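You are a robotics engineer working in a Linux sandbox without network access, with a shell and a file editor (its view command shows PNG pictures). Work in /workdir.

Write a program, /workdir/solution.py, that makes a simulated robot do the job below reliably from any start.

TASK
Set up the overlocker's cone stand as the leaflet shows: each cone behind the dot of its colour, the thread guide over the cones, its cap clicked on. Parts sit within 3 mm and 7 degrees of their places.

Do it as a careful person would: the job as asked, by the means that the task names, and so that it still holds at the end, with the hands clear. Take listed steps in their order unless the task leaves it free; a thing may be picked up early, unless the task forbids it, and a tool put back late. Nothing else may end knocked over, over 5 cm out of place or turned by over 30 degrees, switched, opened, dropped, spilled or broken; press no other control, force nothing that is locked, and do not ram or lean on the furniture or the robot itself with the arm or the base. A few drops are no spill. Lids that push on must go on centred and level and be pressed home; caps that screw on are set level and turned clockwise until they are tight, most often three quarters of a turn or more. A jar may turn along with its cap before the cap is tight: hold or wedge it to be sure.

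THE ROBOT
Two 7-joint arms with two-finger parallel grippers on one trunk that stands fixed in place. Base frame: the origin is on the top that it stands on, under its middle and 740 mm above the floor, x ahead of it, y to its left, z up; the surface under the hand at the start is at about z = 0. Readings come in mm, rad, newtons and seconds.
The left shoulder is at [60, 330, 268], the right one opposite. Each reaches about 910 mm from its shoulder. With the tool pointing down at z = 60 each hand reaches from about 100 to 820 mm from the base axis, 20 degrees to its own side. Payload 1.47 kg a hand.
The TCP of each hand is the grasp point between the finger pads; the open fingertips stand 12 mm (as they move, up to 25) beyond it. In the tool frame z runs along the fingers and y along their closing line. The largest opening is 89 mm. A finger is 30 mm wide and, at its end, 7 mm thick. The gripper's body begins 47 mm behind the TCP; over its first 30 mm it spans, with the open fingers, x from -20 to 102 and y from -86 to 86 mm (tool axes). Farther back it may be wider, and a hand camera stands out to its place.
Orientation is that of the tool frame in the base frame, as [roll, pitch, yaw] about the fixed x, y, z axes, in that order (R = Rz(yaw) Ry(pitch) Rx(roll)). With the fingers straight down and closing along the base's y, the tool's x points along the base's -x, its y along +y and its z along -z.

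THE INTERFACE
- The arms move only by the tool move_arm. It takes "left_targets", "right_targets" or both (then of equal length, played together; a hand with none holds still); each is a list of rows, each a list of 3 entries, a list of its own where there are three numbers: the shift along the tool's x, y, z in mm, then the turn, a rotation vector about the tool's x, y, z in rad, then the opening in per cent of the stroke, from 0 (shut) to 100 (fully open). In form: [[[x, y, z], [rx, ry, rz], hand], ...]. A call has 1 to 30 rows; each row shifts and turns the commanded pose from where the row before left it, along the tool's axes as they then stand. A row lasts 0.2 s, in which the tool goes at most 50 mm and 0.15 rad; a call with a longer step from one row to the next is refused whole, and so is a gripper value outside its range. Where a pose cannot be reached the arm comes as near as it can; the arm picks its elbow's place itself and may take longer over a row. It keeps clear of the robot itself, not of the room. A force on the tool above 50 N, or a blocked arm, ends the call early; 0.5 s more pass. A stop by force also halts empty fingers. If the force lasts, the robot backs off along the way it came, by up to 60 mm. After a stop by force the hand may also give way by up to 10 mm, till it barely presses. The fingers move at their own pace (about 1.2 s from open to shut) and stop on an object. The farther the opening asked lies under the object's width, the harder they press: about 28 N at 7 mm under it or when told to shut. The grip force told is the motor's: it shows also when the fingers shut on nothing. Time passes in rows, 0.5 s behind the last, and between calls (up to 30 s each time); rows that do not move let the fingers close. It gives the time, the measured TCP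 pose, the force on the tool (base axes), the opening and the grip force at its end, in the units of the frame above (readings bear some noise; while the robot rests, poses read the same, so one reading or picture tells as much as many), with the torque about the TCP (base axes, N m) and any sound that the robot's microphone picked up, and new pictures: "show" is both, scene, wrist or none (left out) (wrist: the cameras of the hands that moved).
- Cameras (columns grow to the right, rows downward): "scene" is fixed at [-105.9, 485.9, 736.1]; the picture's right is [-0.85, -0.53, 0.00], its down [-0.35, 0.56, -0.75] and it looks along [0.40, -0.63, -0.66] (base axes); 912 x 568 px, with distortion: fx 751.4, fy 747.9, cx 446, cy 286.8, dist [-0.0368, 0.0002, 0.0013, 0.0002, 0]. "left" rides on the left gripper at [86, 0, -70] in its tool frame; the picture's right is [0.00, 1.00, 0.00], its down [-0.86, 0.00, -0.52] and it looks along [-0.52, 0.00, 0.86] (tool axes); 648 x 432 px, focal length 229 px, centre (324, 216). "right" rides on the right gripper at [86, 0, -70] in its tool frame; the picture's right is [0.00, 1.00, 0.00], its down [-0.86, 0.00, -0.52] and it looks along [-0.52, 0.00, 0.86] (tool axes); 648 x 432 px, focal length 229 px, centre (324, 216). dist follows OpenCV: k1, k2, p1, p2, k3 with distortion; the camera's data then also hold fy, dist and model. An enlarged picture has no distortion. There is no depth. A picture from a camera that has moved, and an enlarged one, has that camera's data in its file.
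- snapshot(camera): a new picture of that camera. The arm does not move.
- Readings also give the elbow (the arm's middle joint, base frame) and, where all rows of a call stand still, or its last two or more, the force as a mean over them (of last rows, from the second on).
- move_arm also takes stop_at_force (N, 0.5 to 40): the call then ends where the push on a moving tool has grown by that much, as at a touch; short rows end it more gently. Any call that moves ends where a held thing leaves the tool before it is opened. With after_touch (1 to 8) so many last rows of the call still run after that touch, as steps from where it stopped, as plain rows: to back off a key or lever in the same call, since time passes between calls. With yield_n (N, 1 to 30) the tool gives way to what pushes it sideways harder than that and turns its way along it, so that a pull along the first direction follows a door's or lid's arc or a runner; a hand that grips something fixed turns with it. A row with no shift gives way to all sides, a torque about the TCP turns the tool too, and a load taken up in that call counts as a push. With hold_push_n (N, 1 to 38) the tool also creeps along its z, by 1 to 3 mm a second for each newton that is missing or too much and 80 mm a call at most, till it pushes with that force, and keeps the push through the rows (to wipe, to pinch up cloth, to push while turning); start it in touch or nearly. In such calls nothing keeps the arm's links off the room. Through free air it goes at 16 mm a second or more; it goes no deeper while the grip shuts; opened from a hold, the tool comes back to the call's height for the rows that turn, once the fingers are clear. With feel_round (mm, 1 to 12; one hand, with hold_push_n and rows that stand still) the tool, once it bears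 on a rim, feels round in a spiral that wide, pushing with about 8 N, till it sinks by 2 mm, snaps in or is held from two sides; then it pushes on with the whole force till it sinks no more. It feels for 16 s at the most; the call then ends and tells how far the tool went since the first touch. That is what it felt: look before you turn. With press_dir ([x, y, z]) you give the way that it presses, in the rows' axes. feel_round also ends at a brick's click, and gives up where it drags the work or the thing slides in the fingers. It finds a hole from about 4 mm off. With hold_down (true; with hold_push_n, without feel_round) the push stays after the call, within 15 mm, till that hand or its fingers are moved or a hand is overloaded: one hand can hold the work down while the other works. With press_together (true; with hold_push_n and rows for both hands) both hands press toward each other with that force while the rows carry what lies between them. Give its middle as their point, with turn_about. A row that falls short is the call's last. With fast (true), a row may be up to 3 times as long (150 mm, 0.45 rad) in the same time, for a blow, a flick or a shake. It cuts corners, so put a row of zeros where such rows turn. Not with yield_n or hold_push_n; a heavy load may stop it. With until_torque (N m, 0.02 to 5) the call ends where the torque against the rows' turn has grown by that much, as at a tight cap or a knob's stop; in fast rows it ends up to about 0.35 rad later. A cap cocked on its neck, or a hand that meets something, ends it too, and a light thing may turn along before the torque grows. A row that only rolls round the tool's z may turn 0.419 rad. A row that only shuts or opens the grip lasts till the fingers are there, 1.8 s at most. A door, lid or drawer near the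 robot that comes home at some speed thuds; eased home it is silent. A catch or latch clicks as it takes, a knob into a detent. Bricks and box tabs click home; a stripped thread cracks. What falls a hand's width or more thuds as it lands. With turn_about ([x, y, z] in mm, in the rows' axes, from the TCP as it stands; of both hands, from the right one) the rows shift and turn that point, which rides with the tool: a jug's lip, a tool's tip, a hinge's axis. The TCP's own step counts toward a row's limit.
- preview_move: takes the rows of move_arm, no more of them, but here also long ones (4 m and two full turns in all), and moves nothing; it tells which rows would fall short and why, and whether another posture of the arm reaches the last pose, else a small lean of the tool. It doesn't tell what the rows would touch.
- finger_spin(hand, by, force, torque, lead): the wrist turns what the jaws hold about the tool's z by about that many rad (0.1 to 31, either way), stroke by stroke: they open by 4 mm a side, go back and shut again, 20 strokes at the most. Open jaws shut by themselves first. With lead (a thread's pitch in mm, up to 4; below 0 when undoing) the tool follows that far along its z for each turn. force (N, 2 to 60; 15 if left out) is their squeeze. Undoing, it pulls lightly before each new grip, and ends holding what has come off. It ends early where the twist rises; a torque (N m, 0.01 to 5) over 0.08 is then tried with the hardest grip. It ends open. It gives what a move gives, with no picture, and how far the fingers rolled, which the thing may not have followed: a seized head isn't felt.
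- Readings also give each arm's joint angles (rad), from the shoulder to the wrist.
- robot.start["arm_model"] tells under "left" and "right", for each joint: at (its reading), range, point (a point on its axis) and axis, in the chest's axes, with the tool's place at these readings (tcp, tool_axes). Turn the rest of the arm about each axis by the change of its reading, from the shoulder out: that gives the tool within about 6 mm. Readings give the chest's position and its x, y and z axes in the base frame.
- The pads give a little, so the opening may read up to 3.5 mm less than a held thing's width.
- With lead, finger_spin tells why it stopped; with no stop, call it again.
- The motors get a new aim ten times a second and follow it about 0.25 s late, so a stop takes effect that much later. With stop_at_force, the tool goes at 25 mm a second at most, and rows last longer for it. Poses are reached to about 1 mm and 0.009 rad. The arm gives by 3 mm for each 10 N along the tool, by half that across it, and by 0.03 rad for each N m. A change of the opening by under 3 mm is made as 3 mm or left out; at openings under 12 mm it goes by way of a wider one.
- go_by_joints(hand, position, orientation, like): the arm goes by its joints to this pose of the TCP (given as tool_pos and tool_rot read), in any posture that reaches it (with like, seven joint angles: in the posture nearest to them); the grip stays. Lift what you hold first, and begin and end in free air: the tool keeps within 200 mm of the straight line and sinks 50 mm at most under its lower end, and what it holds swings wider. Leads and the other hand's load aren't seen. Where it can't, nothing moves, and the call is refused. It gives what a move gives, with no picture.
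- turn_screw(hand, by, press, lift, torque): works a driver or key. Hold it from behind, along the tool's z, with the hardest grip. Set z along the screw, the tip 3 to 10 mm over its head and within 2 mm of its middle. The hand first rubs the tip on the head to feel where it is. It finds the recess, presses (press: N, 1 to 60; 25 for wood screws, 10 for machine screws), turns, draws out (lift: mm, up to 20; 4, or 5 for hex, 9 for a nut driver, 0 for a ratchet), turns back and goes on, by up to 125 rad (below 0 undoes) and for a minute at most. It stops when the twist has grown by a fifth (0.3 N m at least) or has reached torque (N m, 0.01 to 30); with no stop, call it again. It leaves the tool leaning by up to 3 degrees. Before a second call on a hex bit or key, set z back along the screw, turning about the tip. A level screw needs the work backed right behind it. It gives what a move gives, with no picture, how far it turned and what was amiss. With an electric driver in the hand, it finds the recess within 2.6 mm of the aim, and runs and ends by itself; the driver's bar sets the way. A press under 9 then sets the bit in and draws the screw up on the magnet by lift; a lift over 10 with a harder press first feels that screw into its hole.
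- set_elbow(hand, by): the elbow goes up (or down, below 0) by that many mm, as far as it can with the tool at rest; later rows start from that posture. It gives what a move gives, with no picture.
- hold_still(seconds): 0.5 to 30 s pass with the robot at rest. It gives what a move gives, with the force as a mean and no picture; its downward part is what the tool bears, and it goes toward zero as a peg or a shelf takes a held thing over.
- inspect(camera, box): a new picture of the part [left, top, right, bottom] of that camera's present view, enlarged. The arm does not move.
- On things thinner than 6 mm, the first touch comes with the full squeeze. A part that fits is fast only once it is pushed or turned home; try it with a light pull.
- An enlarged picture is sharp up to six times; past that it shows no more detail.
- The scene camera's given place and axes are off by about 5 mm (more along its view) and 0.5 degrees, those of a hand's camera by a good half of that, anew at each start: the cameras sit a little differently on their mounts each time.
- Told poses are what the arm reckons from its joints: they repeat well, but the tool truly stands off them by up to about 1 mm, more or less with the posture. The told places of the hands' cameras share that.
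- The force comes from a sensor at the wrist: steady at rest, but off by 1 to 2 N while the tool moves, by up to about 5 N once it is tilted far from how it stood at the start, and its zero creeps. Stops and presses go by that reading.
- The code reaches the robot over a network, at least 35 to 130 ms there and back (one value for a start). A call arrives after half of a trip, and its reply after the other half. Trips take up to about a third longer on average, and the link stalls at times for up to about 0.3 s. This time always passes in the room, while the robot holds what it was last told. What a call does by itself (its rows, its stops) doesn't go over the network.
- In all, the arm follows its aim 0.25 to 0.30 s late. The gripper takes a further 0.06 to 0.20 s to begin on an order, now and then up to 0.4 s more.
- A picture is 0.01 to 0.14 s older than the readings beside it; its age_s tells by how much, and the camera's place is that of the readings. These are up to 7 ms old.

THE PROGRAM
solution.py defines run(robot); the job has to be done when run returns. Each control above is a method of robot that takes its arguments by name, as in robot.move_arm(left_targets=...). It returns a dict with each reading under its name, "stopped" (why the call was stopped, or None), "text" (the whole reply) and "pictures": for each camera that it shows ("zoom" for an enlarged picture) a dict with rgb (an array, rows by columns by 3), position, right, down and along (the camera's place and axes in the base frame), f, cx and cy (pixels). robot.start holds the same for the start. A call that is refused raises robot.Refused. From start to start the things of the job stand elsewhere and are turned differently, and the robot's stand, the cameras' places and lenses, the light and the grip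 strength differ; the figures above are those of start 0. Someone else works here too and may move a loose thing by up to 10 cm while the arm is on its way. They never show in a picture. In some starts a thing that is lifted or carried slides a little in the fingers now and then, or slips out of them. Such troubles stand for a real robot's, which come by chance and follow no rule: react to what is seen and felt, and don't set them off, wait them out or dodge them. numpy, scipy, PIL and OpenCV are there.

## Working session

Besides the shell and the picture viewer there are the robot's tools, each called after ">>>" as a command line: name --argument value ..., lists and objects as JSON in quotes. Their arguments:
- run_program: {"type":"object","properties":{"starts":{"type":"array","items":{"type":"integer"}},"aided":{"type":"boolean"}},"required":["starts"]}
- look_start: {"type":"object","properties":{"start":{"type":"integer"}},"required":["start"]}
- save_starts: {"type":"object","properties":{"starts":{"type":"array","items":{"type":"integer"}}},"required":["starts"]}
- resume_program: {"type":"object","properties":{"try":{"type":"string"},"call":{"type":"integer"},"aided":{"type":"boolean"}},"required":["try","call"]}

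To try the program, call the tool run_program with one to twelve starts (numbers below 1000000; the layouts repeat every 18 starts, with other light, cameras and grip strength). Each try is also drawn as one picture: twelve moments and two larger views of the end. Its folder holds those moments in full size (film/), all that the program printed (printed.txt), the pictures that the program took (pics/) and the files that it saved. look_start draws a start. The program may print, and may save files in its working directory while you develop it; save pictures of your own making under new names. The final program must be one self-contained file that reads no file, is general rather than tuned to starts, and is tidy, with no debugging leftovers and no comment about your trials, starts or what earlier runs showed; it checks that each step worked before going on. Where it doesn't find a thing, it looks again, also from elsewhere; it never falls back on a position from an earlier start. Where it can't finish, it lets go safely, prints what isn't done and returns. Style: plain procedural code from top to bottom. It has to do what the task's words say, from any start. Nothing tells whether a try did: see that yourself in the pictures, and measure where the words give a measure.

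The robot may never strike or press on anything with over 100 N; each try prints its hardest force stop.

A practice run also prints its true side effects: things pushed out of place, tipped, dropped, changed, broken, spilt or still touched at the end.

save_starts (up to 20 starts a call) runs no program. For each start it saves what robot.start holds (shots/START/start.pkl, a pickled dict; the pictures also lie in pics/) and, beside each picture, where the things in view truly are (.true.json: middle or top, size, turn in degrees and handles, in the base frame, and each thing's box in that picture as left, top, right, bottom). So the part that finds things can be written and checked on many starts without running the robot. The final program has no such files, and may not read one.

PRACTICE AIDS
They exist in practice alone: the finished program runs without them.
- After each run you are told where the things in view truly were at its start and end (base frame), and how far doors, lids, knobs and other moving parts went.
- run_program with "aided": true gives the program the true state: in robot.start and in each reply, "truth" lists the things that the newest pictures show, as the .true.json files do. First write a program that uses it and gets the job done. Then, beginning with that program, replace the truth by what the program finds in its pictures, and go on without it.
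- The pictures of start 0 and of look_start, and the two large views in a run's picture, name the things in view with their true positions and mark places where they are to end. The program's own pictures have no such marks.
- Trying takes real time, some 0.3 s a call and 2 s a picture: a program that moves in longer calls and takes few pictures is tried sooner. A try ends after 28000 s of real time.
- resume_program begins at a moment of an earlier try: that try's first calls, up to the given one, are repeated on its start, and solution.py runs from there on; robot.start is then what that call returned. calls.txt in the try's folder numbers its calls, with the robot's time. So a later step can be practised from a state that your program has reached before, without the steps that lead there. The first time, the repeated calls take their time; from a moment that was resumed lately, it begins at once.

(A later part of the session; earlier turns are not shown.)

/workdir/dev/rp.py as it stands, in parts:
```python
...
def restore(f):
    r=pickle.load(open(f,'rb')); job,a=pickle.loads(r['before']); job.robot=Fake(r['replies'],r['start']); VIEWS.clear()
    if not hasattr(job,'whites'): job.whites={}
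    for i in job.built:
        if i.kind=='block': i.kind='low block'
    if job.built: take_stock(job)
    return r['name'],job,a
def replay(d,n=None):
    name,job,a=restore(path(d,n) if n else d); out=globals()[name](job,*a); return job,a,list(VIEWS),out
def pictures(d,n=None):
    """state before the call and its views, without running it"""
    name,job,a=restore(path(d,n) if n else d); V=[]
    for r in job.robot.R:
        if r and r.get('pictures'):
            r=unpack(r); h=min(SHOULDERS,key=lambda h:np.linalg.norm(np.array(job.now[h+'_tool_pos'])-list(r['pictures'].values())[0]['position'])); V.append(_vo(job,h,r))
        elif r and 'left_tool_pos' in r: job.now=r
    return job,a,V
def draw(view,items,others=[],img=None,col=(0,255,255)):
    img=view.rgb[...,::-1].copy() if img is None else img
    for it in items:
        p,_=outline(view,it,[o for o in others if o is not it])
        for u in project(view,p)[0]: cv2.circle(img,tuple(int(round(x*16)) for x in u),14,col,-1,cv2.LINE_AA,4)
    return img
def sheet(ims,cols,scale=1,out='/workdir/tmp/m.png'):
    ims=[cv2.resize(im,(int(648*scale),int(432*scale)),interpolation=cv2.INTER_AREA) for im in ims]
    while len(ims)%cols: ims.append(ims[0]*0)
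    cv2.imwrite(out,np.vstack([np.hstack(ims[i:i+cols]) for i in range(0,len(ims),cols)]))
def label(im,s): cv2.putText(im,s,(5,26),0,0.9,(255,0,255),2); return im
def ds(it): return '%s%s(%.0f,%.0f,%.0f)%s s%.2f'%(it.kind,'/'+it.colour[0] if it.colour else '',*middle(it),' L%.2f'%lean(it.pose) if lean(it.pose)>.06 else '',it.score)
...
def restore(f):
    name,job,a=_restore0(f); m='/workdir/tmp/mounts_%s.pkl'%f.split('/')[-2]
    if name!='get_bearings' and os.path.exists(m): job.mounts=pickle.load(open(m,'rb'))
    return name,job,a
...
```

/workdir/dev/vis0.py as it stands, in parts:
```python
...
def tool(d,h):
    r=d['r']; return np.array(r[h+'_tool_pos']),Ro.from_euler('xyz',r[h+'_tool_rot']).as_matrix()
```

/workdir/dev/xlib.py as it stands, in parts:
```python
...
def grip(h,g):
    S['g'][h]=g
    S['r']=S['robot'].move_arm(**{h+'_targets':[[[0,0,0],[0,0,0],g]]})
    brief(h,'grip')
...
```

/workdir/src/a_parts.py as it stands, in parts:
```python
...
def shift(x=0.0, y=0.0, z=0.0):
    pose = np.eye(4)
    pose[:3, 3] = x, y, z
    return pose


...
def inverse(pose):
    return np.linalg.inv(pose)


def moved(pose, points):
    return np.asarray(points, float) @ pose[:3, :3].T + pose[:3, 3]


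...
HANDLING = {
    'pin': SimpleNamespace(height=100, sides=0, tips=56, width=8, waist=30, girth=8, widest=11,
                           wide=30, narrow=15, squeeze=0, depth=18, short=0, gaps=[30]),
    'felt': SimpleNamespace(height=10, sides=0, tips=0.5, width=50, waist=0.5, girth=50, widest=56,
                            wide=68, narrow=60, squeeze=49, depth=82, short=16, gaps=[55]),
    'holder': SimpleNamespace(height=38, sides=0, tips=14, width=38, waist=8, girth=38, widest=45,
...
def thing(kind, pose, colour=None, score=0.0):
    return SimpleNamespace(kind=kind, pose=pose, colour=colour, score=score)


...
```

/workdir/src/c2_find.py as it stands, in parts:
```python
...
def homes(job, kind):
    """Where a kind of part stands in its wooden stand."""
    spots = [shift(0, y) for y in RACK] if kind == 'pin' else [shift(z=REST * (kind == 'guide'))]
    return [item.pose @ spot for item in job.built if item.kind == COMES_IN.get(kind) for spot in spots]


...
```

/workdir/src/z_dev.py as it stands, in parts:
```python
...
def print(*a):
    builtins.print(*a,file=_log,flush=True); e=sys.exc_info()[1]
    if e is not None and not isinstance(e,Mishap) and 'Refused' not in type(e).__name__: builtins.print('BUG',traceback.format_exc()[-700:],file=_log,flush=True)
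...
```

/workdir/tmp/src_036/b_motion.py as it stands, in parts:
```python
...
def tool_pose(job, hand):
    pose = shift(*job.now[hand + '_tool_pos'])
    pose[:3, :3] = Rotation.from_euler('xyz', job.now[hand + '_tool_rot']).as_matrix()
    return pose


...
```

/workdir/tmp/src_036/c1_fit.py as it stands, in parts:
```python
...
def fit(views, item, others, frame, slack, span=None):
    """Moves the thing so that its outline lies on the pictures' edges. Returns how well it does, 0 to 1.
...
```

View /workdir/tmp/m.png

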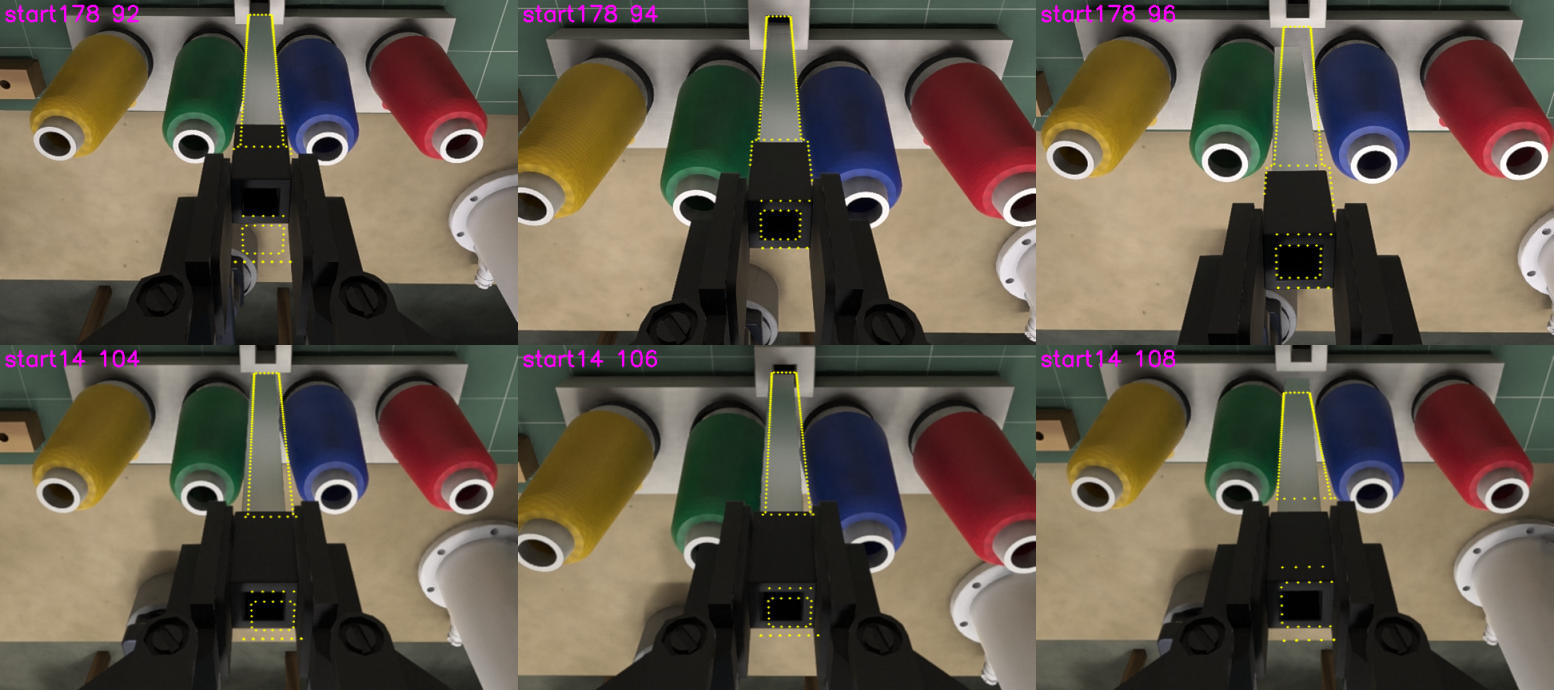

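```bash
cd /workdir; for d in runs/03[4568]_*; do echo -n "$(basename $d) "; grep -o "{'left': array.*" $d/log.txt | sed 's/array//g'; done; grep 'take\|measure_grip' runs/038_start14/log.txt | cut -c1-130 | head -60
```

```text
034_start158 {'left': ([-1.8,  0.2,  2.9]), 'right': ([ 0.1,  0.2, -0.4])}
034_start159 {'left': ([-0. , -0.5, -8.3]), 'right': ([-0.3, -2.2,  3.3])}
034_start160 {'left': ([ 1. ,  1.3, -0.3]), 'right': ([-1.1,  0.5, -1.5])}
034_start161 {'left': ([ 2.4,  0.4, -1.1]), 'right': ([ 1.1,  2.3, -1.7])}
034_start162 {'left': ([-2.7,  2. ,  3.4]), 'right': ([ 0.9, -2. ,  1.4])}
034_start163 {'left': ([-3.4,  3.5,  9.5]), 'right': ([-0.6,  1. , -1.8])}
034_start164 {'left': ([ 0.8,  0.6, -2.9]), 'right': ([ 0.4, -0.6, -0.6])}
034_start165 {'left': ([-1.7, -0.6,  0.8]), 'right': ([-3.3,  0.1, -0.7])}
035_start166 {'left': ([-1.2, -1.7, -3.6]), 'right': ([-1.8,  1.4, -1.4])}
035_start167 {'left': ([-1.2, -2.7,  1.1]), 'right': ([ 1.3,  1.6, -2.4])}
035_start168 {'left': ([ 0.3,  2.8, -7.1]), 'right': ([-0.8,  2.8, -1.7])}
035_start169 {'left': ([-1. , -0.5,  3.9]), 'right': ([-0.8,  1.6,  5.1])}
035_start170 {'left': ([0.9, 0.5, 5.4]), 'right': ([ 0.5,  1.1, -0.6])}
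035_start171 {'left': ([0.9, 0.4, 4.9]), 'right': ([2.2, 5.9, 2.6])}
035_start176 {'left': ([-1.6, -0.4,  2.7]), 'right': ([-2.1, -1.8,  3.5])}
035_start183 {'left': ([-1.8,  0.8,  4.5]), 'right': ([ 1.6, -0.1,  8.2])}
036_start172 {'left': ([-2.8,  2.1,  8.6]), 'right': ([-0.9, -3.8, -4.9])}
036_start173 {'left': ([ 2.5,  0.5, -0.8]), 'right': ([ 1.5, -2.6,  1.6])}
036_start174 {'left': ([ 0.3, -3. , -1.5]), 'right': ([-1.8,  4.1, -8. ])}
036_start175 {'left': ([-2.5, -0.8, -2.8]), 'right': ([-1.9, -2.6, -7.6])}
036_start177 {'left': ([-0.1, -1.7,  2.3]), 'right': ([ 1. , -2.1,  1.4])}
036_start178 {'left': ([-1.3,  1.4,  1. ]), 'right': ([-0.4, -3.9,  0.8])}
036_start179 {'left': ([-4.5,  4.5, -2.3]), 'right': ([-1.3,  1.6,  2.2])}
036_start181 {'left': ([-2.4,  1.8, -6.8]), 'right': ([ 0.9, -1.3, -1.6])}
038_start0 {'left': ([-2.7, -0.2,  3.1]), 'right': ([-0.8,  1.5,  6.4])}
038_start13 {'left': ([-0.8, -1.9,  3.7]), 'right': ([ 1.8, -0.5,  3.6])}
038_start14 {'left': ([ -0.8,   1.8, -10.4]), 'right': ([ 2.9, -1.9,  3.9])}
038_start173 {'left': ([ 2.3,  0.9, -0.7]), 'right': ([ 1.6, -2.3,  1.6])}
038_start178 {'left': ([-1. ,  1.2,  1.1]), 'right': ([-0.1, -4. ,  1. ])}
038_start3 {'left': ([2. , 2.4, 4.4]), 'right': ([-2. ,  0.8,  0.9])}
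038_start6 {'left': ([-1.9, -2.7,  0.2]), 'right': ([-1.3,  0.5,  0.6])}
038_start9 {'left': ([ 0. , -2.3,  3.2]), 'right': ([0.2, 1.1, 4.3])}
 take pin(231,117,59) s0.44 left cost 18 flip False put toollean 0.01 pitch -0.00 
  v004 measure_grip [0s] d [ 1.9  1.3 -1.7] r [-0.4 -0.9 -0. ] s0.59 ERR [-1.3  1.  -1.4] tilt 1/1
 take pin(232,169,59) s0.44 left cost 12 flip False put toollean 0.00 pitch -0.00 
 take pin(231,171,59) s0.76 right cost 14 flip False put toollean 0.01 pitch -0.00 
  v011 measure_grip [0s] d [-0.6 -0.2 -0.4] r [-0.3  0.5 -0. ] s0.59 ERR [ 0.8  0.1 -1. ] tilt 0/1
 take pin(232,221,59) s0.45 right cost 17 flip False put toollean 0.00 pitch -0.00 
  v016 measure_grip [0s] d [ 1.1  0.  -1.5] r [-0.3 -0.1  0. ] s0.44 ERR [ 0.  -0.4 -1.8] tilt 0/0
 take pin(233,272,59) s0.45 left cost 24 flip True put toollean 0.00 pitch -0.00 
  v021 measure_grip [0s] d [-1.5  0.4  0.3] r [0.3 0.9 0. ] s0.64 ERR [ 0.3 -0.4 -1. ] tilt 1/0
 take felt(353,-404,14) s0.54 right cost 11 flip False put toollean 0.01 pitch -0.00 
  v026 measure_grip [0s] d [-0.2 -0.5 -2. ] r [ 0.2 -0.2  0. ] s0.68 ERR [ 0.6 -0.4 -2. ] tilt 0/1
 take felt(245,-444,14) s0.56 right cost 20 flip True put toollean 0.00 pitch -0.00 
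  v031 measure_grip [0s] d [ 0.5 -0.4 -2. ] r [-0.1 -0.7 -0. ] s0.77 ERR [-0.9 -0.1 -2.1] tilt 1/0
 take felt(97,-462,5) s0.41 right cost 21 flip True put toollean 0.00 pitch -0.00 
 take felt(258,-389,14) s0.47 right cost 14 flip True put toollean 0.00 pitch -0.00 
  v039 measure_grip [0s] d [-0.1 -0.5 -1.5] r [ 0.2 -0.1  0. ] s0.66 ERR [-0.3  0.8 -1.6] tilt 0/0
 take felt(178,-324,10) L0.21 s0.50 right cost 85 flip False stop [ 230.3 -329.7   16.4] L0.3 toollean 0.59 pitch -0.80 
  v044 measure_grip [0s] d [ 3.3 -0.2 -3.2] r [-1.  -0.3  0.9] s0.86 ERR [-0.8  2.8 -0.6] tilt 17/18
 take felt(230,-328,21) L0.30 s0.45 right cost 14 flip True put toollean 0.30 pitch -0.00 
  v047 measure_grip [0s] d [ 1.  -0.4 -2. ] r [-0.1 -0.6 -0. ] s0.73 ERR [-0.9  1.  -1.9] tilt 1/0
 take holder(361,-518,28) s0.54 right cost 9 flip False put toollean 0.00 pitch -0.00 
  v052 measure_grip [0s] d [ 0.5 -0.2 -1.7] r [-0.  -0.8 -0. ] s0.75 ERR [ 0.2 -0.3 -1.6] tilt 0/0
 take holder(436,-391,28) s0.61 right cost 5 flip False put toollean 0.00 pitch -0.00 
  v057 measure_grip [0s] d [ 1.5 -0.5 -3. ] r [-0.2  0.1 -0. ] s0.72 ERR [-0.7  1.5 -2.2] tilt 0/0
 take holder(422,-314,28) s0.52 right cost 7 flip False put toollean 0.00 pitch -0.00 
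  v062 measure_grip [0s] d [ 1.5 -0.1 -2.2] r [ 0.1 -0.4  0. ] s0.75 ERR [-0.4 -0.6 -2.2] tilt 1/0
 take holder(362,-330,28) s0.46 right cost 19 flip True put toollean 0.00 pitch -0.00 
  v067 measure_grip [0s] d [ 0.6 -0.5 -1.9] r [-0.1 -0.5 -0. ] s0.74 ERR [-1.3  0.9 -1.6] tilt 0/0
 take cone/r(322,145,60) s0.60 right cost 9 flip False put toollean 0.01 pitch -0.00 
  v072 measure_grip [0s] d [ 0.7 -0.3 -2. ] r [-0.9  0.  -0. ] s0.60 ERR [ 0.6 -0.2 -2.2] tilt 1/1
  v074 measure_grip [0s] d [ 0.5 -0.4 -0.3] r [-0.3 -0.1  0. ] s0.71 ERR [ 0.9 -0.8 -2.3] tilt 0/1
  v076 measure_grip [0s] d [-0.2 -0.1 -0.1] r [-0.2  0.2  0. ] s0.71 ERR [ 1.2 -0.3 -2.1] tilt 1/1
 take cone/b(422,245,60) s0.47 left cost 15 flip False put toollean 0.00 pitch -0.00 
  v081 measure_grip [0s] d [ 2.4  0.2 -1.2] r [0.1 2.2 0. ] s0.53 ERR [-1.2  1.  -1.2] tilt 1/1
  v083 measure_grip [0s] d [ 1.2  0.5 -5.9] r [ 0.  -0.1 -0. ] s0.66 ERR [-0.8  2.3 -2.6] tilt 0/0
 take cone/g(323,246,60) s0.50 left cost 3 flip False put toollean 0.01 pitch -0.00 
  v088 measure_grip [0s] d [ 1.1  0.1 -1. ] r [0.3 1.1 0. ] s0.38 ERR [-0.6  2.7 -1.6] tilt 1/2
  v090 measure_grip [0s] d [ 0.6 -0.  -2.7] r [ 0.   1.1 -0. ] s0.42 ERR [-0.7  2.6 -3.8] tilt 1/1
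  v092 measure_grip [0s] d [0.6 0.2 1.1] r [ 0.1 -1.4 -0. ] s0.43 ERR [-0.5  3.2 -2.9] tilt 0/1
 take cone/y(410,158,60) s0.50 left cost 4 flip False put toollean 0.01 pitch -0.00 
  v097 measure_grip [0s] d [ 1.5  0.9 -2.4] r [-0.1  0.2  0. ] s0.66 ERR [-1.4  0.8 -2.5] tilt 0/1
  v099 measure_grip [0s] d [ 0.3 -0.1 -0.4] r [-0.  -0.7 -0. ] s0.74 ERR [-1.6  0.1 -2.6] tilt 0/0
 take thick mast(407,65,76) s0.51 left cost 3 flip False put toollean 0.01 pitch -0.00 
  v104 measure_grip [0s] d [0. 0. 0.] r [0. 0. 0.] s0.26
  v106 measure_grip [0s] d [0. 0. 0.] r [0. 0. 0.] s0.32
  v108 measure_grip [0s] d [-18.2   0.4  19. ] r [-1.8 16.6  0. ] s0.26
  v110 measure_grip [0s] d [ 0.1  0.1 18.2] r [ 0.2 47.3  0.6] s0.44
  v112 measure_grip [0s] d [19.2 -0.1  6.1] r [-0.1 17.8 -0.2] s0.24
  v114 measure_grip [0s] d [ 1.3 -0.3 -1.2] r [-0.8 -1.4 -0.5] s0.70
```

```bash
cd /workdir; export OMP_NUM_THREADS=1 OPENBLAS_NUM_THREADS=1; cat > tmp/a.py <<'E'
exec(open('dev/rp.py').read())
import re
for d in sorted(glob.glob('runs/03[4568]_*')):
    d=d[5:]; res={}
    for f in sorted(glob.glob(f'/workdir/runs/{d}/v*_measure_grip.pkl')):
        name,job,a=restore(f); plan=a[0]; kind=plan.item.kind
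        if kind not in('holder','thick mast','cone','cap') or plan.grip[2,2]>-.98 or (plan.hand,kind) in res: continue
        job,a,V=pictures(f); plan=a[0]; tool=tool_pose(job,plan.hand)
        held=thing(kind,tool@inverse(plan.grip))
        s=fit(V,held,[],tool@shift(z=15),(2,3,4,.01,.025,.01),(1.2,4,12))
        res[plan.hand,kind]='%s %s y%.1f s%.2f'%(plan.hand[0],kind[:5],moved(inverse(tool)@held.pose,[0,0,HANDLING[kind].height])[1],s)
    print(d,' | '.join(sorted(res.values())))
E
time python3 tmp/a.py
```

```text
034_start158 
034_start159 l cone y0.7 s0.69 | l thick y-0.4 s0.70 | r cap y-0.1 s0.72 | r cone y0.1 s0.73 | r holde y0.2 s0.77
034_start160 l cone y-0.4 s0.67 | l thick y-1.0 s0.66 | r cap y0.6 s0.75 | r cone y0.4 s0.75 | r holde y0.2 s0.77
034_start161 r cap y0.4 s0.77 | r cone y0.5 s0.78 | r holde y0.3 s0.75 | r thick y0.4 s0.72
034_start162 r cap y-0.1 s0.75 | r cone y-0.3 s0.77 | r holde y0.1 s0.78 | r thick y0.3 s0.69
034_start163 r cap y0.6 s0.77 | r cone y0.3 s0.72 | r holde y0.2 s0.76 | r thick y-0.2 s0.69
034_start164 l cone y-1.9 s0.73 | l thick y-0.3 s0.73 | r cap y-0.1 s0.79 | r cone y0.2 s0.74 | r holde y0.5 s0.77
034_start165 r cone y-0.2 s0.70 | r holde y0.3 s0.77 | r thick y0.6 s0.67
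035_start166 r cap y0.1 s0.75 | r cone y-0.6 s0.71 | r holde y-0.3 s0.70 | r thick y0.3 s0.42
035_start167 r cap y0.2 s0.79 | r cone y0.4 s0.75 | r holde y0.2 s0.77 | r thick y0.5 s0.72
035_start168 l cone y0.2 s0.70 | l thick y-0.4 s0.71 | r cap y0.0 s0.80 | r holde y-0.1 s0.76
035_start169 r cap y-0.0 s0.76 | r cone y-0.5 s0.69 | r holde y0.2 s0.79 | r thick y0.6 s0.69
035_start170 r cap y0.5 s0.75 | r cone y0.3 s0.71 | r holde y0.4 s0.76 | r thick y0.5 s0.73
035_start171 r cap y0.5 s0.72 | r cone y0.3 s0.70 | r holde y0.6 s0.74 | r thick y0.9 s0.70
035_start176 l cone y-0.3 s0.67 | l thick y-0.1 s0.68 | r cap y0.1 s0.77 | r cone y-0.1 s0.72 | r holde y0.1 s0.75
035_start183 r cap y0.4 s0.75 | r cone y0.4 s0.68 | r holde y0.4 s0.74 | r thick y1.0 s0.69
036_start172 r cap y0.3 s0.74 | r cone y0.4 s0.76 | r holde y0.6 s0.77 | r thick y0.6 s0.72
036_start173 l cone y0.6 s0.72 | l thick y-1.7 s0.70 | r cap y0.5 s0.71 | r holde y0.5 s0.71
036_start174 r cap y-0.1 s0.77 | r cone y0.2 s0.79 | r holde y0.3 s0.73 | r thick y0.4 s0.70
036_start175 r cap y-0.1 s0.77 | r cone y-0.2 s0.74 | r holde y-0.4 s0.74 | r thick y0.1 s0.72
036_start177 l cone y0.6 s0.68 | l thick y-0.8 s0.67 | r cap y0.6 s0.70 | r cone y0.0 s0.69 | r holde y0.5 s0.72
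036_start178 l cone y0.2 s0.70 | l thick y-0.7 s0.73 | r cone y1.1 s0.75 | r holde y0.5 s0.76
036_start179 r cap y-0.3 s0.75 | r cone y0.1 s0.78 | r holde y0.1 s0.74 | r thick y0.4 s0.68
036_start181 r cap y0.9 s0.78 | r cone y1.3 s0.73 | r holde y1.0 s0.72 | r thick y1.1 s0.63
038_start0 r cap y-0.1 s0.76 | r cone y0.1 s0.75 | r holde y0.1 s0.77 | r thick y-0.0 s0.72
038_start13 r cap y0.5 s0.75 | r cone y0.5 s0.70 | r holde y0.1 s0.76 | r thick y0.3 s0.70
038_start14 l cone y-1.0 s0.62 | l thick y-2.3 s0.68 | r cone y0.6 s0.65 | r holde y0.2 s0.75
038_start173 r holde y1.1 s0.75
038_start178 l cone y0.3 s0.69 | l thick y-0.7 s0.49 | r cone y1.8 s0.75 | r holde y0.1 s0.76
038_start3 r cone y0.0 s0.72 | r holde y-0.2 s0.78 | r thick y0.1 s0.74
038_start6 l cone y-0.9 s0.73 | l thick y0.9 s0.69 | r cap y0.5 s0.73 | r holde y0.7 s0.76
038_start9 r cap y0.3 s0.72 | r cone y0.4 s0.71 | r holde y0.1 s0.77 | r thick y0.3 s0.72
real	0m13.398s
user	0m11.411s
sys	0m0.673s
```

```bash
cd /workdir; cat > tmp/b.py <<'E'
import glob,re,collections
slips=collections.Counter(); takes=collections.Counter(); slides=collections.defaultdict(list)
for d in sorted(glob.glob('runs/0[23][0-9]_*')):
    try: L=open(d+'/log.txt').read().split('\n')
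    except: continue
    kind=None; ev=[]
    for i,l in enumerate(L):
        m=re.match(r' take ([a-z ]+)',l)
        if m: kind=m.group(1).strip(); takes[kind]+=1; first=True; t0=i
        if 'slipped out' in l and 'INJECTED' not in L[i-1] and kind:
            slips[kind]+=1; ev.append('OUT:%s(%s)'%(kind,re.search(r'\[([^\]]*)\]',L[i-1]).group(1).split()[-1] if '[' in L[i-1] else ''))
        m=re.search(r'measure_grip.*? d \[([^\]]*)\].* s(\d\.\d+)',l)
        if m and kind:
            z=float(m.group(1).split()[2])
            if z<-5.5 and first: slides[kind].append(z); ev.append('%s %.0f'%(kind,z))
            first=False
    if ev: print(d[5:],ev)
print(takes,slips,dict(slides))
E
python3 tmp/b.py
```

```text
021_start48 ['felt -7', 'felt -7', 'felt -8', 'felt -10', 'felt -7']
021_start49 ['felt -7', 'felt -9', 'felt -8']
021_start52 ['felt -9']
021_start53 ['pin -8', 'felt -7', 'felt -10', 'OUT:felt(46.1)', 'felt -8']
022_start54 ['pin -6', 'OUT:felt(45.1)', 'OUT:felt(53.2)', 'OUT:felt(254.3)']
022_start56 ['OUT:felt(36.6)', 'OUT:felt(147.)', 'OUT:felt(40.1)', 'OUT:felt(44.7)', 'OUT:felt(261.9)']
022_start57 ['OUT:felt(252.2)', 'OUT:felt(246.1)']
025_start64 ['OUT:felt(276.8)']
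025_start68 ['OUT:felt(29.4)', 'OUT:felt(42.8)', 'OUT:guide(356.6)']
025_start72 ['OUT:cone(279.4)']
025_start73 ['OUT:felt(253.4)', 'OUT:felt(51.)', 'cone -6']
027_start76 ['holder -6']
027_start77 ['OUT:felt(254.)']
027_start80 ['cone -8']
029_start103 ['OUT:felt(46.5)', 'OUT:felt(262.3)', 'OUT:felt(72.8)', 'OUT:felt(255.4)']
029_start91 ['OUT:felt(45.9)']
029_start93 ['pin -10', 'OUT:pin(309.2)']
029_start96 ['pin -6']
029_start97 ['OUT:felt(90.7)']
030_start108 ['holder -7']
030_start109 ['OUT:felt(188.6)']
030_start111 ['felt -7', 'cone -10']
031_start132 ['felt -6']
031_start139 ['pin -7']
032_start145 ['OUT:holder(267.9)', 'cone -8']
033_start152 ['OUT:cone(297.4)']
033_start155 ['cone -8']
033_start156 ['OUT:felt(48.4)']
034_start159 ['felt -6', 'cone -6']
034_start160 ['OUT:felt(90.4)', 'OUT:cone(299.9)']
034_start161 ['OUT:felt(39.7)', 'OUT:felt(169.3)', 'OUT:felt(59.7)', 'OUT:felt(41.9)', 'holder -7']
034_start162 ['cone -8']
034_start163 ['cone -6']
034_start164 ['OUT:felt(61.1)']
034_start165 ['felt -8', 'OUT:felt(27.1)', 'holder -6', 'cone -9']
035_start166 ['OUT:pin(323.2)', 'OUT:holder(189.)', 'OUT:cone(327.7)']
035_start167 ['holder -9', 'cone -7']
035_start168 ['cone -12']
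036_start172 ['cone -8']
036_start173 ['felt -6', 'OUT:cone(288.4)', 'OUT:guide(242.)']
036_start175 ['OUT:felt(45.)']
036_start177 ['pin -6', 'OUT:felt(253.)', 'holder -6', 'OUT:cone(325.9)', 'OUT:cone(323.7)']
036_start178 ['pin -12', 'holder -10', 'cone -11', 'cone -15', 'thick mast -13', 'OUT:guide(353.6)']
036_start181 ['OUT:felt(167.6)', 'felt -6', 'OUT:felt(31.6)', 'OUT:felt(57.6)', 'OUT:holder(267.8)', 'holder -7']
038_start13 ['cone -6']
038_start14 ['OUT:felt(252.9)']
038_start178 ['cone -8', 'thick mast -8']
038_start9 ['OUT:holder(269.)']
Counter({'felt': 713, 'pin': 588, 'holder': 541, 'cone': 287, 'cap': 198, 'guide': 139, 'thick mast': 108, 'thin mast': 87}) Counter({'felt': 38, 'cone': 7, 'holder': 4, 'guide': 3, 'pin': 2}) {'felt': [-7.0, -7.1, -7.8, -10.1, -6.6, -7.3, -8.6, -7.6, -9.1, -6.6, -9.7, -8.0, -7.3, -6.2, -5.8, -7.7, -5.6, -6.0], 'pin': [-8.4, -6.5, -10.3, -6.5, -7.3, -6.5, -12.0], 'cone': [-5.7, -7.6, -10.2, -8.5, -8.4, -6.0, -7.7, -6.4, -9.3, -7.3, -12.1, -8.2, -10.8, -14.7, -6.3, -7.8], 'holder': [-6.0, -7.2, -7.2, -6.3, -9.2, -6.2, -9.5, -7.4], 'thick mast': [-13.2, -7.8]}
```

```bash
cd /workdir; grep -v 'REFUSED' runs/038_start173/log.txt | sed -n '/== pin 1/,/== pin 2/p' | cut -c1-140 | awk 'NR<22 || /v0|pin|take/' | head -60;  grep -v 'REFUSED' runs/038_start173/log.txt | sed -n '/v022/,/v023/p' | cut -c1-140 | tail -5
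```

```text
== pin 1 real 356 cpu 81
 take pin(233,422,59) s0.57 left cost 14 flip True put toollean 0.00 pitch -0.00 
   #88 162s l J [344.3 248.6 230.2] F [0.1 0.1 1. ] w 29.6 0.1  [ 1.1 -0.1 -0.8  2.1  3.1 -1.1  1.2]  
   #89 164s l J [232.2 421.9 229.4] F [0.4 0.3 0.5] w 29.6 0.0  [-0.2 -0.4 -0.2  2.4  3.1 -1.1  1.2]  
  v007 look_again [1s] 
   #92 166s l m [232.9 422.3 183.9] F [0.6 0.1 0.7] w 29.6 0.1    
  v008 measure_loose [0s] pin(232,426,59) s0.56 d [-0.  -3.6  0.1] r [ 0.3  1.2 -0.1] True ERR [0.1 5.3 0.2] tilt 1/0
   #94 167s l m [231.1 426.6 146. ] F [ 0.9 -0.1  0.6] w 29.6 0.0    
   #95 170s l m [231.  426.7  90.1] F [0.5 0.1 0.7] w 29.6 0.0 [6]   
   #96 172s l m [230.9 426.6  90.1] F [0.6 0.  0.7] w 8.0 27.8    
   #98 175s l m [231.4 426.6 117.6] F [0.6 0.  0.1] w 8.0 28.1 [12]   
   #100 177s l m [231.2 426.7 286. ] F [0.4 0.1 0.2] w 8.0 27.8    
   #101 179s l J [318.3 274.2 286.1] F [ 0.3  0.4 -0.3] w 8.0 27.5  [ 0.7 -0.2 -0.4  2.1  3.1 -1.3  0.5]  
   #103 180s l J [318.2 274.2 286.1] F [0.6 0.2 0.1] w 8.0 27.6  [ 0.4 -0.2 -0.   2.1  2.9 -1.3  0.6]  
   #104 181s l J [317.9 204.3 285.6] F [0.5 0.6 0.6] w 8.0 27.9  [ 0.5 -0.1  0.1  2.   2.9 -1.3  0.4]  
   #105 182s l J [297.7 131.8 285.4] F [ 0.5 -0.3  0.3] w 8.0 27.3  [ 0.7 -0.   0.2  1.9  2.9 -1.3  0.2]  
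   #106 183s l J [256.9  62.8 285.7] F [0.3 0.3 0.3] w 8.0 28.2  [ 0.8  0.   0.3  1.9  2.9 -1.3 -0.1]  
   #107 186s l J [257.1  63.6 286.1] F [0.7 0.3 0.3] w 8.0 27.0  [-0.4  0.1  1.4  1.9  3.1 -1.3 -0.2]  
   #108 188s l m [257.6  63.4 141.4] F [ 0.4  0.3 -0.1] w 8.0 27.8    
  v009 measure_grip [0s] d [-0.2  0.1 -2.7] r [0.2 0.9 0. ] s0.42 ERR [ 1.5 -4.7 -3.2] tilt 0/0
  v010 measure_seat [0s] d [ 0.1  0.2 -0.1] r [ 0.  -0.   0.1] s['0.87']
  v011 measure_grip [0s] d [ 0.8  0.4 -1.1] r [  1.  -17.8  -0.1] s0.42 ERR [ 0.2 -0.1 -3.6] tilt 11/1
  v012 measure_seat [0s] d [-0.2 -0.4 -0.1] r [-0.  0.  0.] s['0.88']
pin 2: it does not go into its seat
  v013 measure_grip [0s] d [1.6 0.4 9.8] r [-0.2  1.6  0.1] s0.62 ERR [-1.  -1.5  6.9] tilt 1/10
  v014 measure_seat [0s] d [ 0.   0.1 -0.1] r [-0. -0. -0.] s['0.86']
  v015 measure_grip [0s] d [-1.2  0.   3. ] r [ 0.2 -1.3 -0. ] s0.59 ERR [-0.3  0.7  9.4] tilt 1/8
  v016 measure_seat [0s] d [ 0.1 -0.2 -0.1] r [ 0. -0.  0.] s['0.86']
pin 2: it does not go into its seat
  v017 measure_grip [0s] d [ 0.2  0.7 -0.8] r [-0.1  1.1  0.1] s0.57 ERR [-1.2  0.9  8.2] tilt 1/9
  v018 measure_seat [0s] d [-0.3 -0.  -0.1] r [ 0.  0. -0.] s['0.82']
  v019 measure_grip [0s] d [ 1.3  0.3 -3.5] r [0.1 1.1 0. ] s0.57 ERR [-2.8 -0.5  4.7] tilt 1/9
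  v020 measure_seat [0s] d [ 0.1 -0.1 -0.1] r [ 0. -0. -0.] s['0.82']
pin 2: it does not go into its seat
  v021 measure_grip [0s] d [ 1.2  0.3 -2.4] r [-0.1  0.1  0. ] s0.36 ERR [-0.9 -4.   2.6] tilt 1/9
 take pin(232,426,59) s0.45 left cost 14 flip True put toollean 0.01 pitch -0.00 
  v022 look_again [2s] +thick mast(60,443,13) L1.48 s0.57
  v023 measure_loose [0s] pin(222,422,59) s0.29 d [  0.  -11.4   0.1] r [-0.9  0.5  0. ] False ERR [-10.1  53.3   0.2] tilt 0/0
pin 2: it is not where it was seen
  v024 look_around [2s] -guide(386,99,26) s0.57 +guide(387,102,26) s0.41 +pin(1,350,10) L1.46 s0.35 TRUE (55, 451, 4)/90 (232, 369, 59)/0 (2
 take pin(233,370,59) s0.42 left cost 25 flip True put toollean 0.00 pitch -0.00 
  v025 look_again [0s] +pin(428,225,59) s0.32
  v026 measure_loose [0s] pin(232,370,59) s0.71 d [0.9 0.4 0. ] r [-0.  -0.1 -0.2] True ERR [ 0.   0.9 -0.2] tilt 0/0
  v027 measure_grip [0s] d [-1.1  0.5  4.5] r [-0.9 -0.5  0. ] s0.55 ERR [2.  0.7 3.7] tilt 1/0
  v028 measure_seat [0s] d [ 0.1  0.2 -0.1] r [ 0.  -0.  -0.2] s['0.81']
  v029 measure_grip [0s] d [ 1.2  0.6 -3.6] r [0.9 1.2 0. ] s0.74 ERR [ 0.2  1.3 -0.1] tilt 1/1
  v030 measure_seat [0s] d [ 0.3 -0.6 -0.1] r [ 0.  -0.  -0.2] s['0.83']
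  v031 sits [0s] pin(257,63,62) s0.75 d [-0.1  0.5  0. ] r [-0.3 -0.3 -0. ] True ERR [ 0.1  1.1 -0.9] tilt 0/0 TRUE [257, 62, 63]
== pin 2 real 891 cpu 90
  v022 look_again [2s] +thick mast(60,443,13) L1.48 s0.57
   #347 442s l m [231.3 426.1 184.3] F [0.4 0.5 0.8] w 29.6 0.0    
  v023 measure_loose [0s] pin(222,422,59) s0.29 d [  0.  -11.4   0.1] r [-0.9  0.5  0. ] False ERR [-10.1  53.3   0.2] tilt 0/0
```

```bash
cd /workdir; export OMP_NUM_THREADS=1 OPENBLAS_NUM_THREADS=1; cat > tmp/a.py <<'E'
exec(open('dev/rp.py').read())
ims=[]
d='038_start173'
job,a,V,out=replay(d,8); ims.append(label(draw(V[0],[a[1]]),'8')); print(ds(a[1]),[ds(b) for b in job.built], [h[:3,3] for h in homes(job,'pin')])
ims.append(V[0].rgb[...,::-1].copy())
job,a,V,out=replay(d,9); plan=a[0]
held=thing('pin',tool_pose(job,plan.hand)@inverse(plan.grip)); ims.append(label(draw(V[0],[held]),'9'))
job,a,V,out=replay(d,11); plan=a[0]
held=thing('pin',tool_pose(job,plan.hand)@inverse(plan.grip)); ims.append(label(draw(V[0],[held]),'11'))
sheet(ims,2,1)
E
python3 tmp/a.py; sed -n 1,391p src/c2_find.py | grep -n '^def '
```

```text
pin(232,426,59) s0.56 ['mat(332,102,4) s0.44', 'plate(250,101,20) s0.50', 'rack(232,392,19) s0.43', 'tall block(356,-54,24) s0.48', 'low block(407,266,21) s0.34', 'rests(437,99,15) s0.00', 'pin(257,-12,63) s0.67'] [array([232.3, 470.2,   8.5]), array([232.2, 418.2,   8.7]), array([232.2, 366.2,   8.9]), array([232.2, 314.2,   9. ])]
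31:def log_colours(rgb):
37:def balance(job, hand, views):
47:def has_tint(job, view, colours, tint):
51:def stands_out(job, view, colours):
64:def tinted(job, view, tint):
79:def ground(job, points, margin=0.0):
91:def ground_grid(job, low, high):
99:def bare(view, known):
108:def votes(job, views, grid, tint, heights, known=()):
120:def room_at(job, point):
127:def resting(kind, tip):
133:def is_round(kind, pose):
138:def hunches(job, views, grid, kind, tint, tip, count):
167:def homes(job, kind):
173:def is_at_home(job, item):
179:def is_doubtful(job, item):
183:def beside(job, item):
188:def inner_points(item):
196:def best_views(job, views, item):
204:def fill(job, views, item):
216:def land(job, item):
234:def settle(job, views, item, span, lies_free, tilted=False):
249:def lay(job, item):
260:def fit_rod(job, views, rod):
293:def unsettle(job, views, item, guess):
312:def rethink(job, views, item):
324:def rim_strength(view, rims):
331:def is_reversed(view, cap, before):
341:def is_rod(item):
346:def credit(job, views, item):
353:def overlap(item, other):
358:def find(job, views, grid, kind, colour=None, wanted=1, places=()):
```

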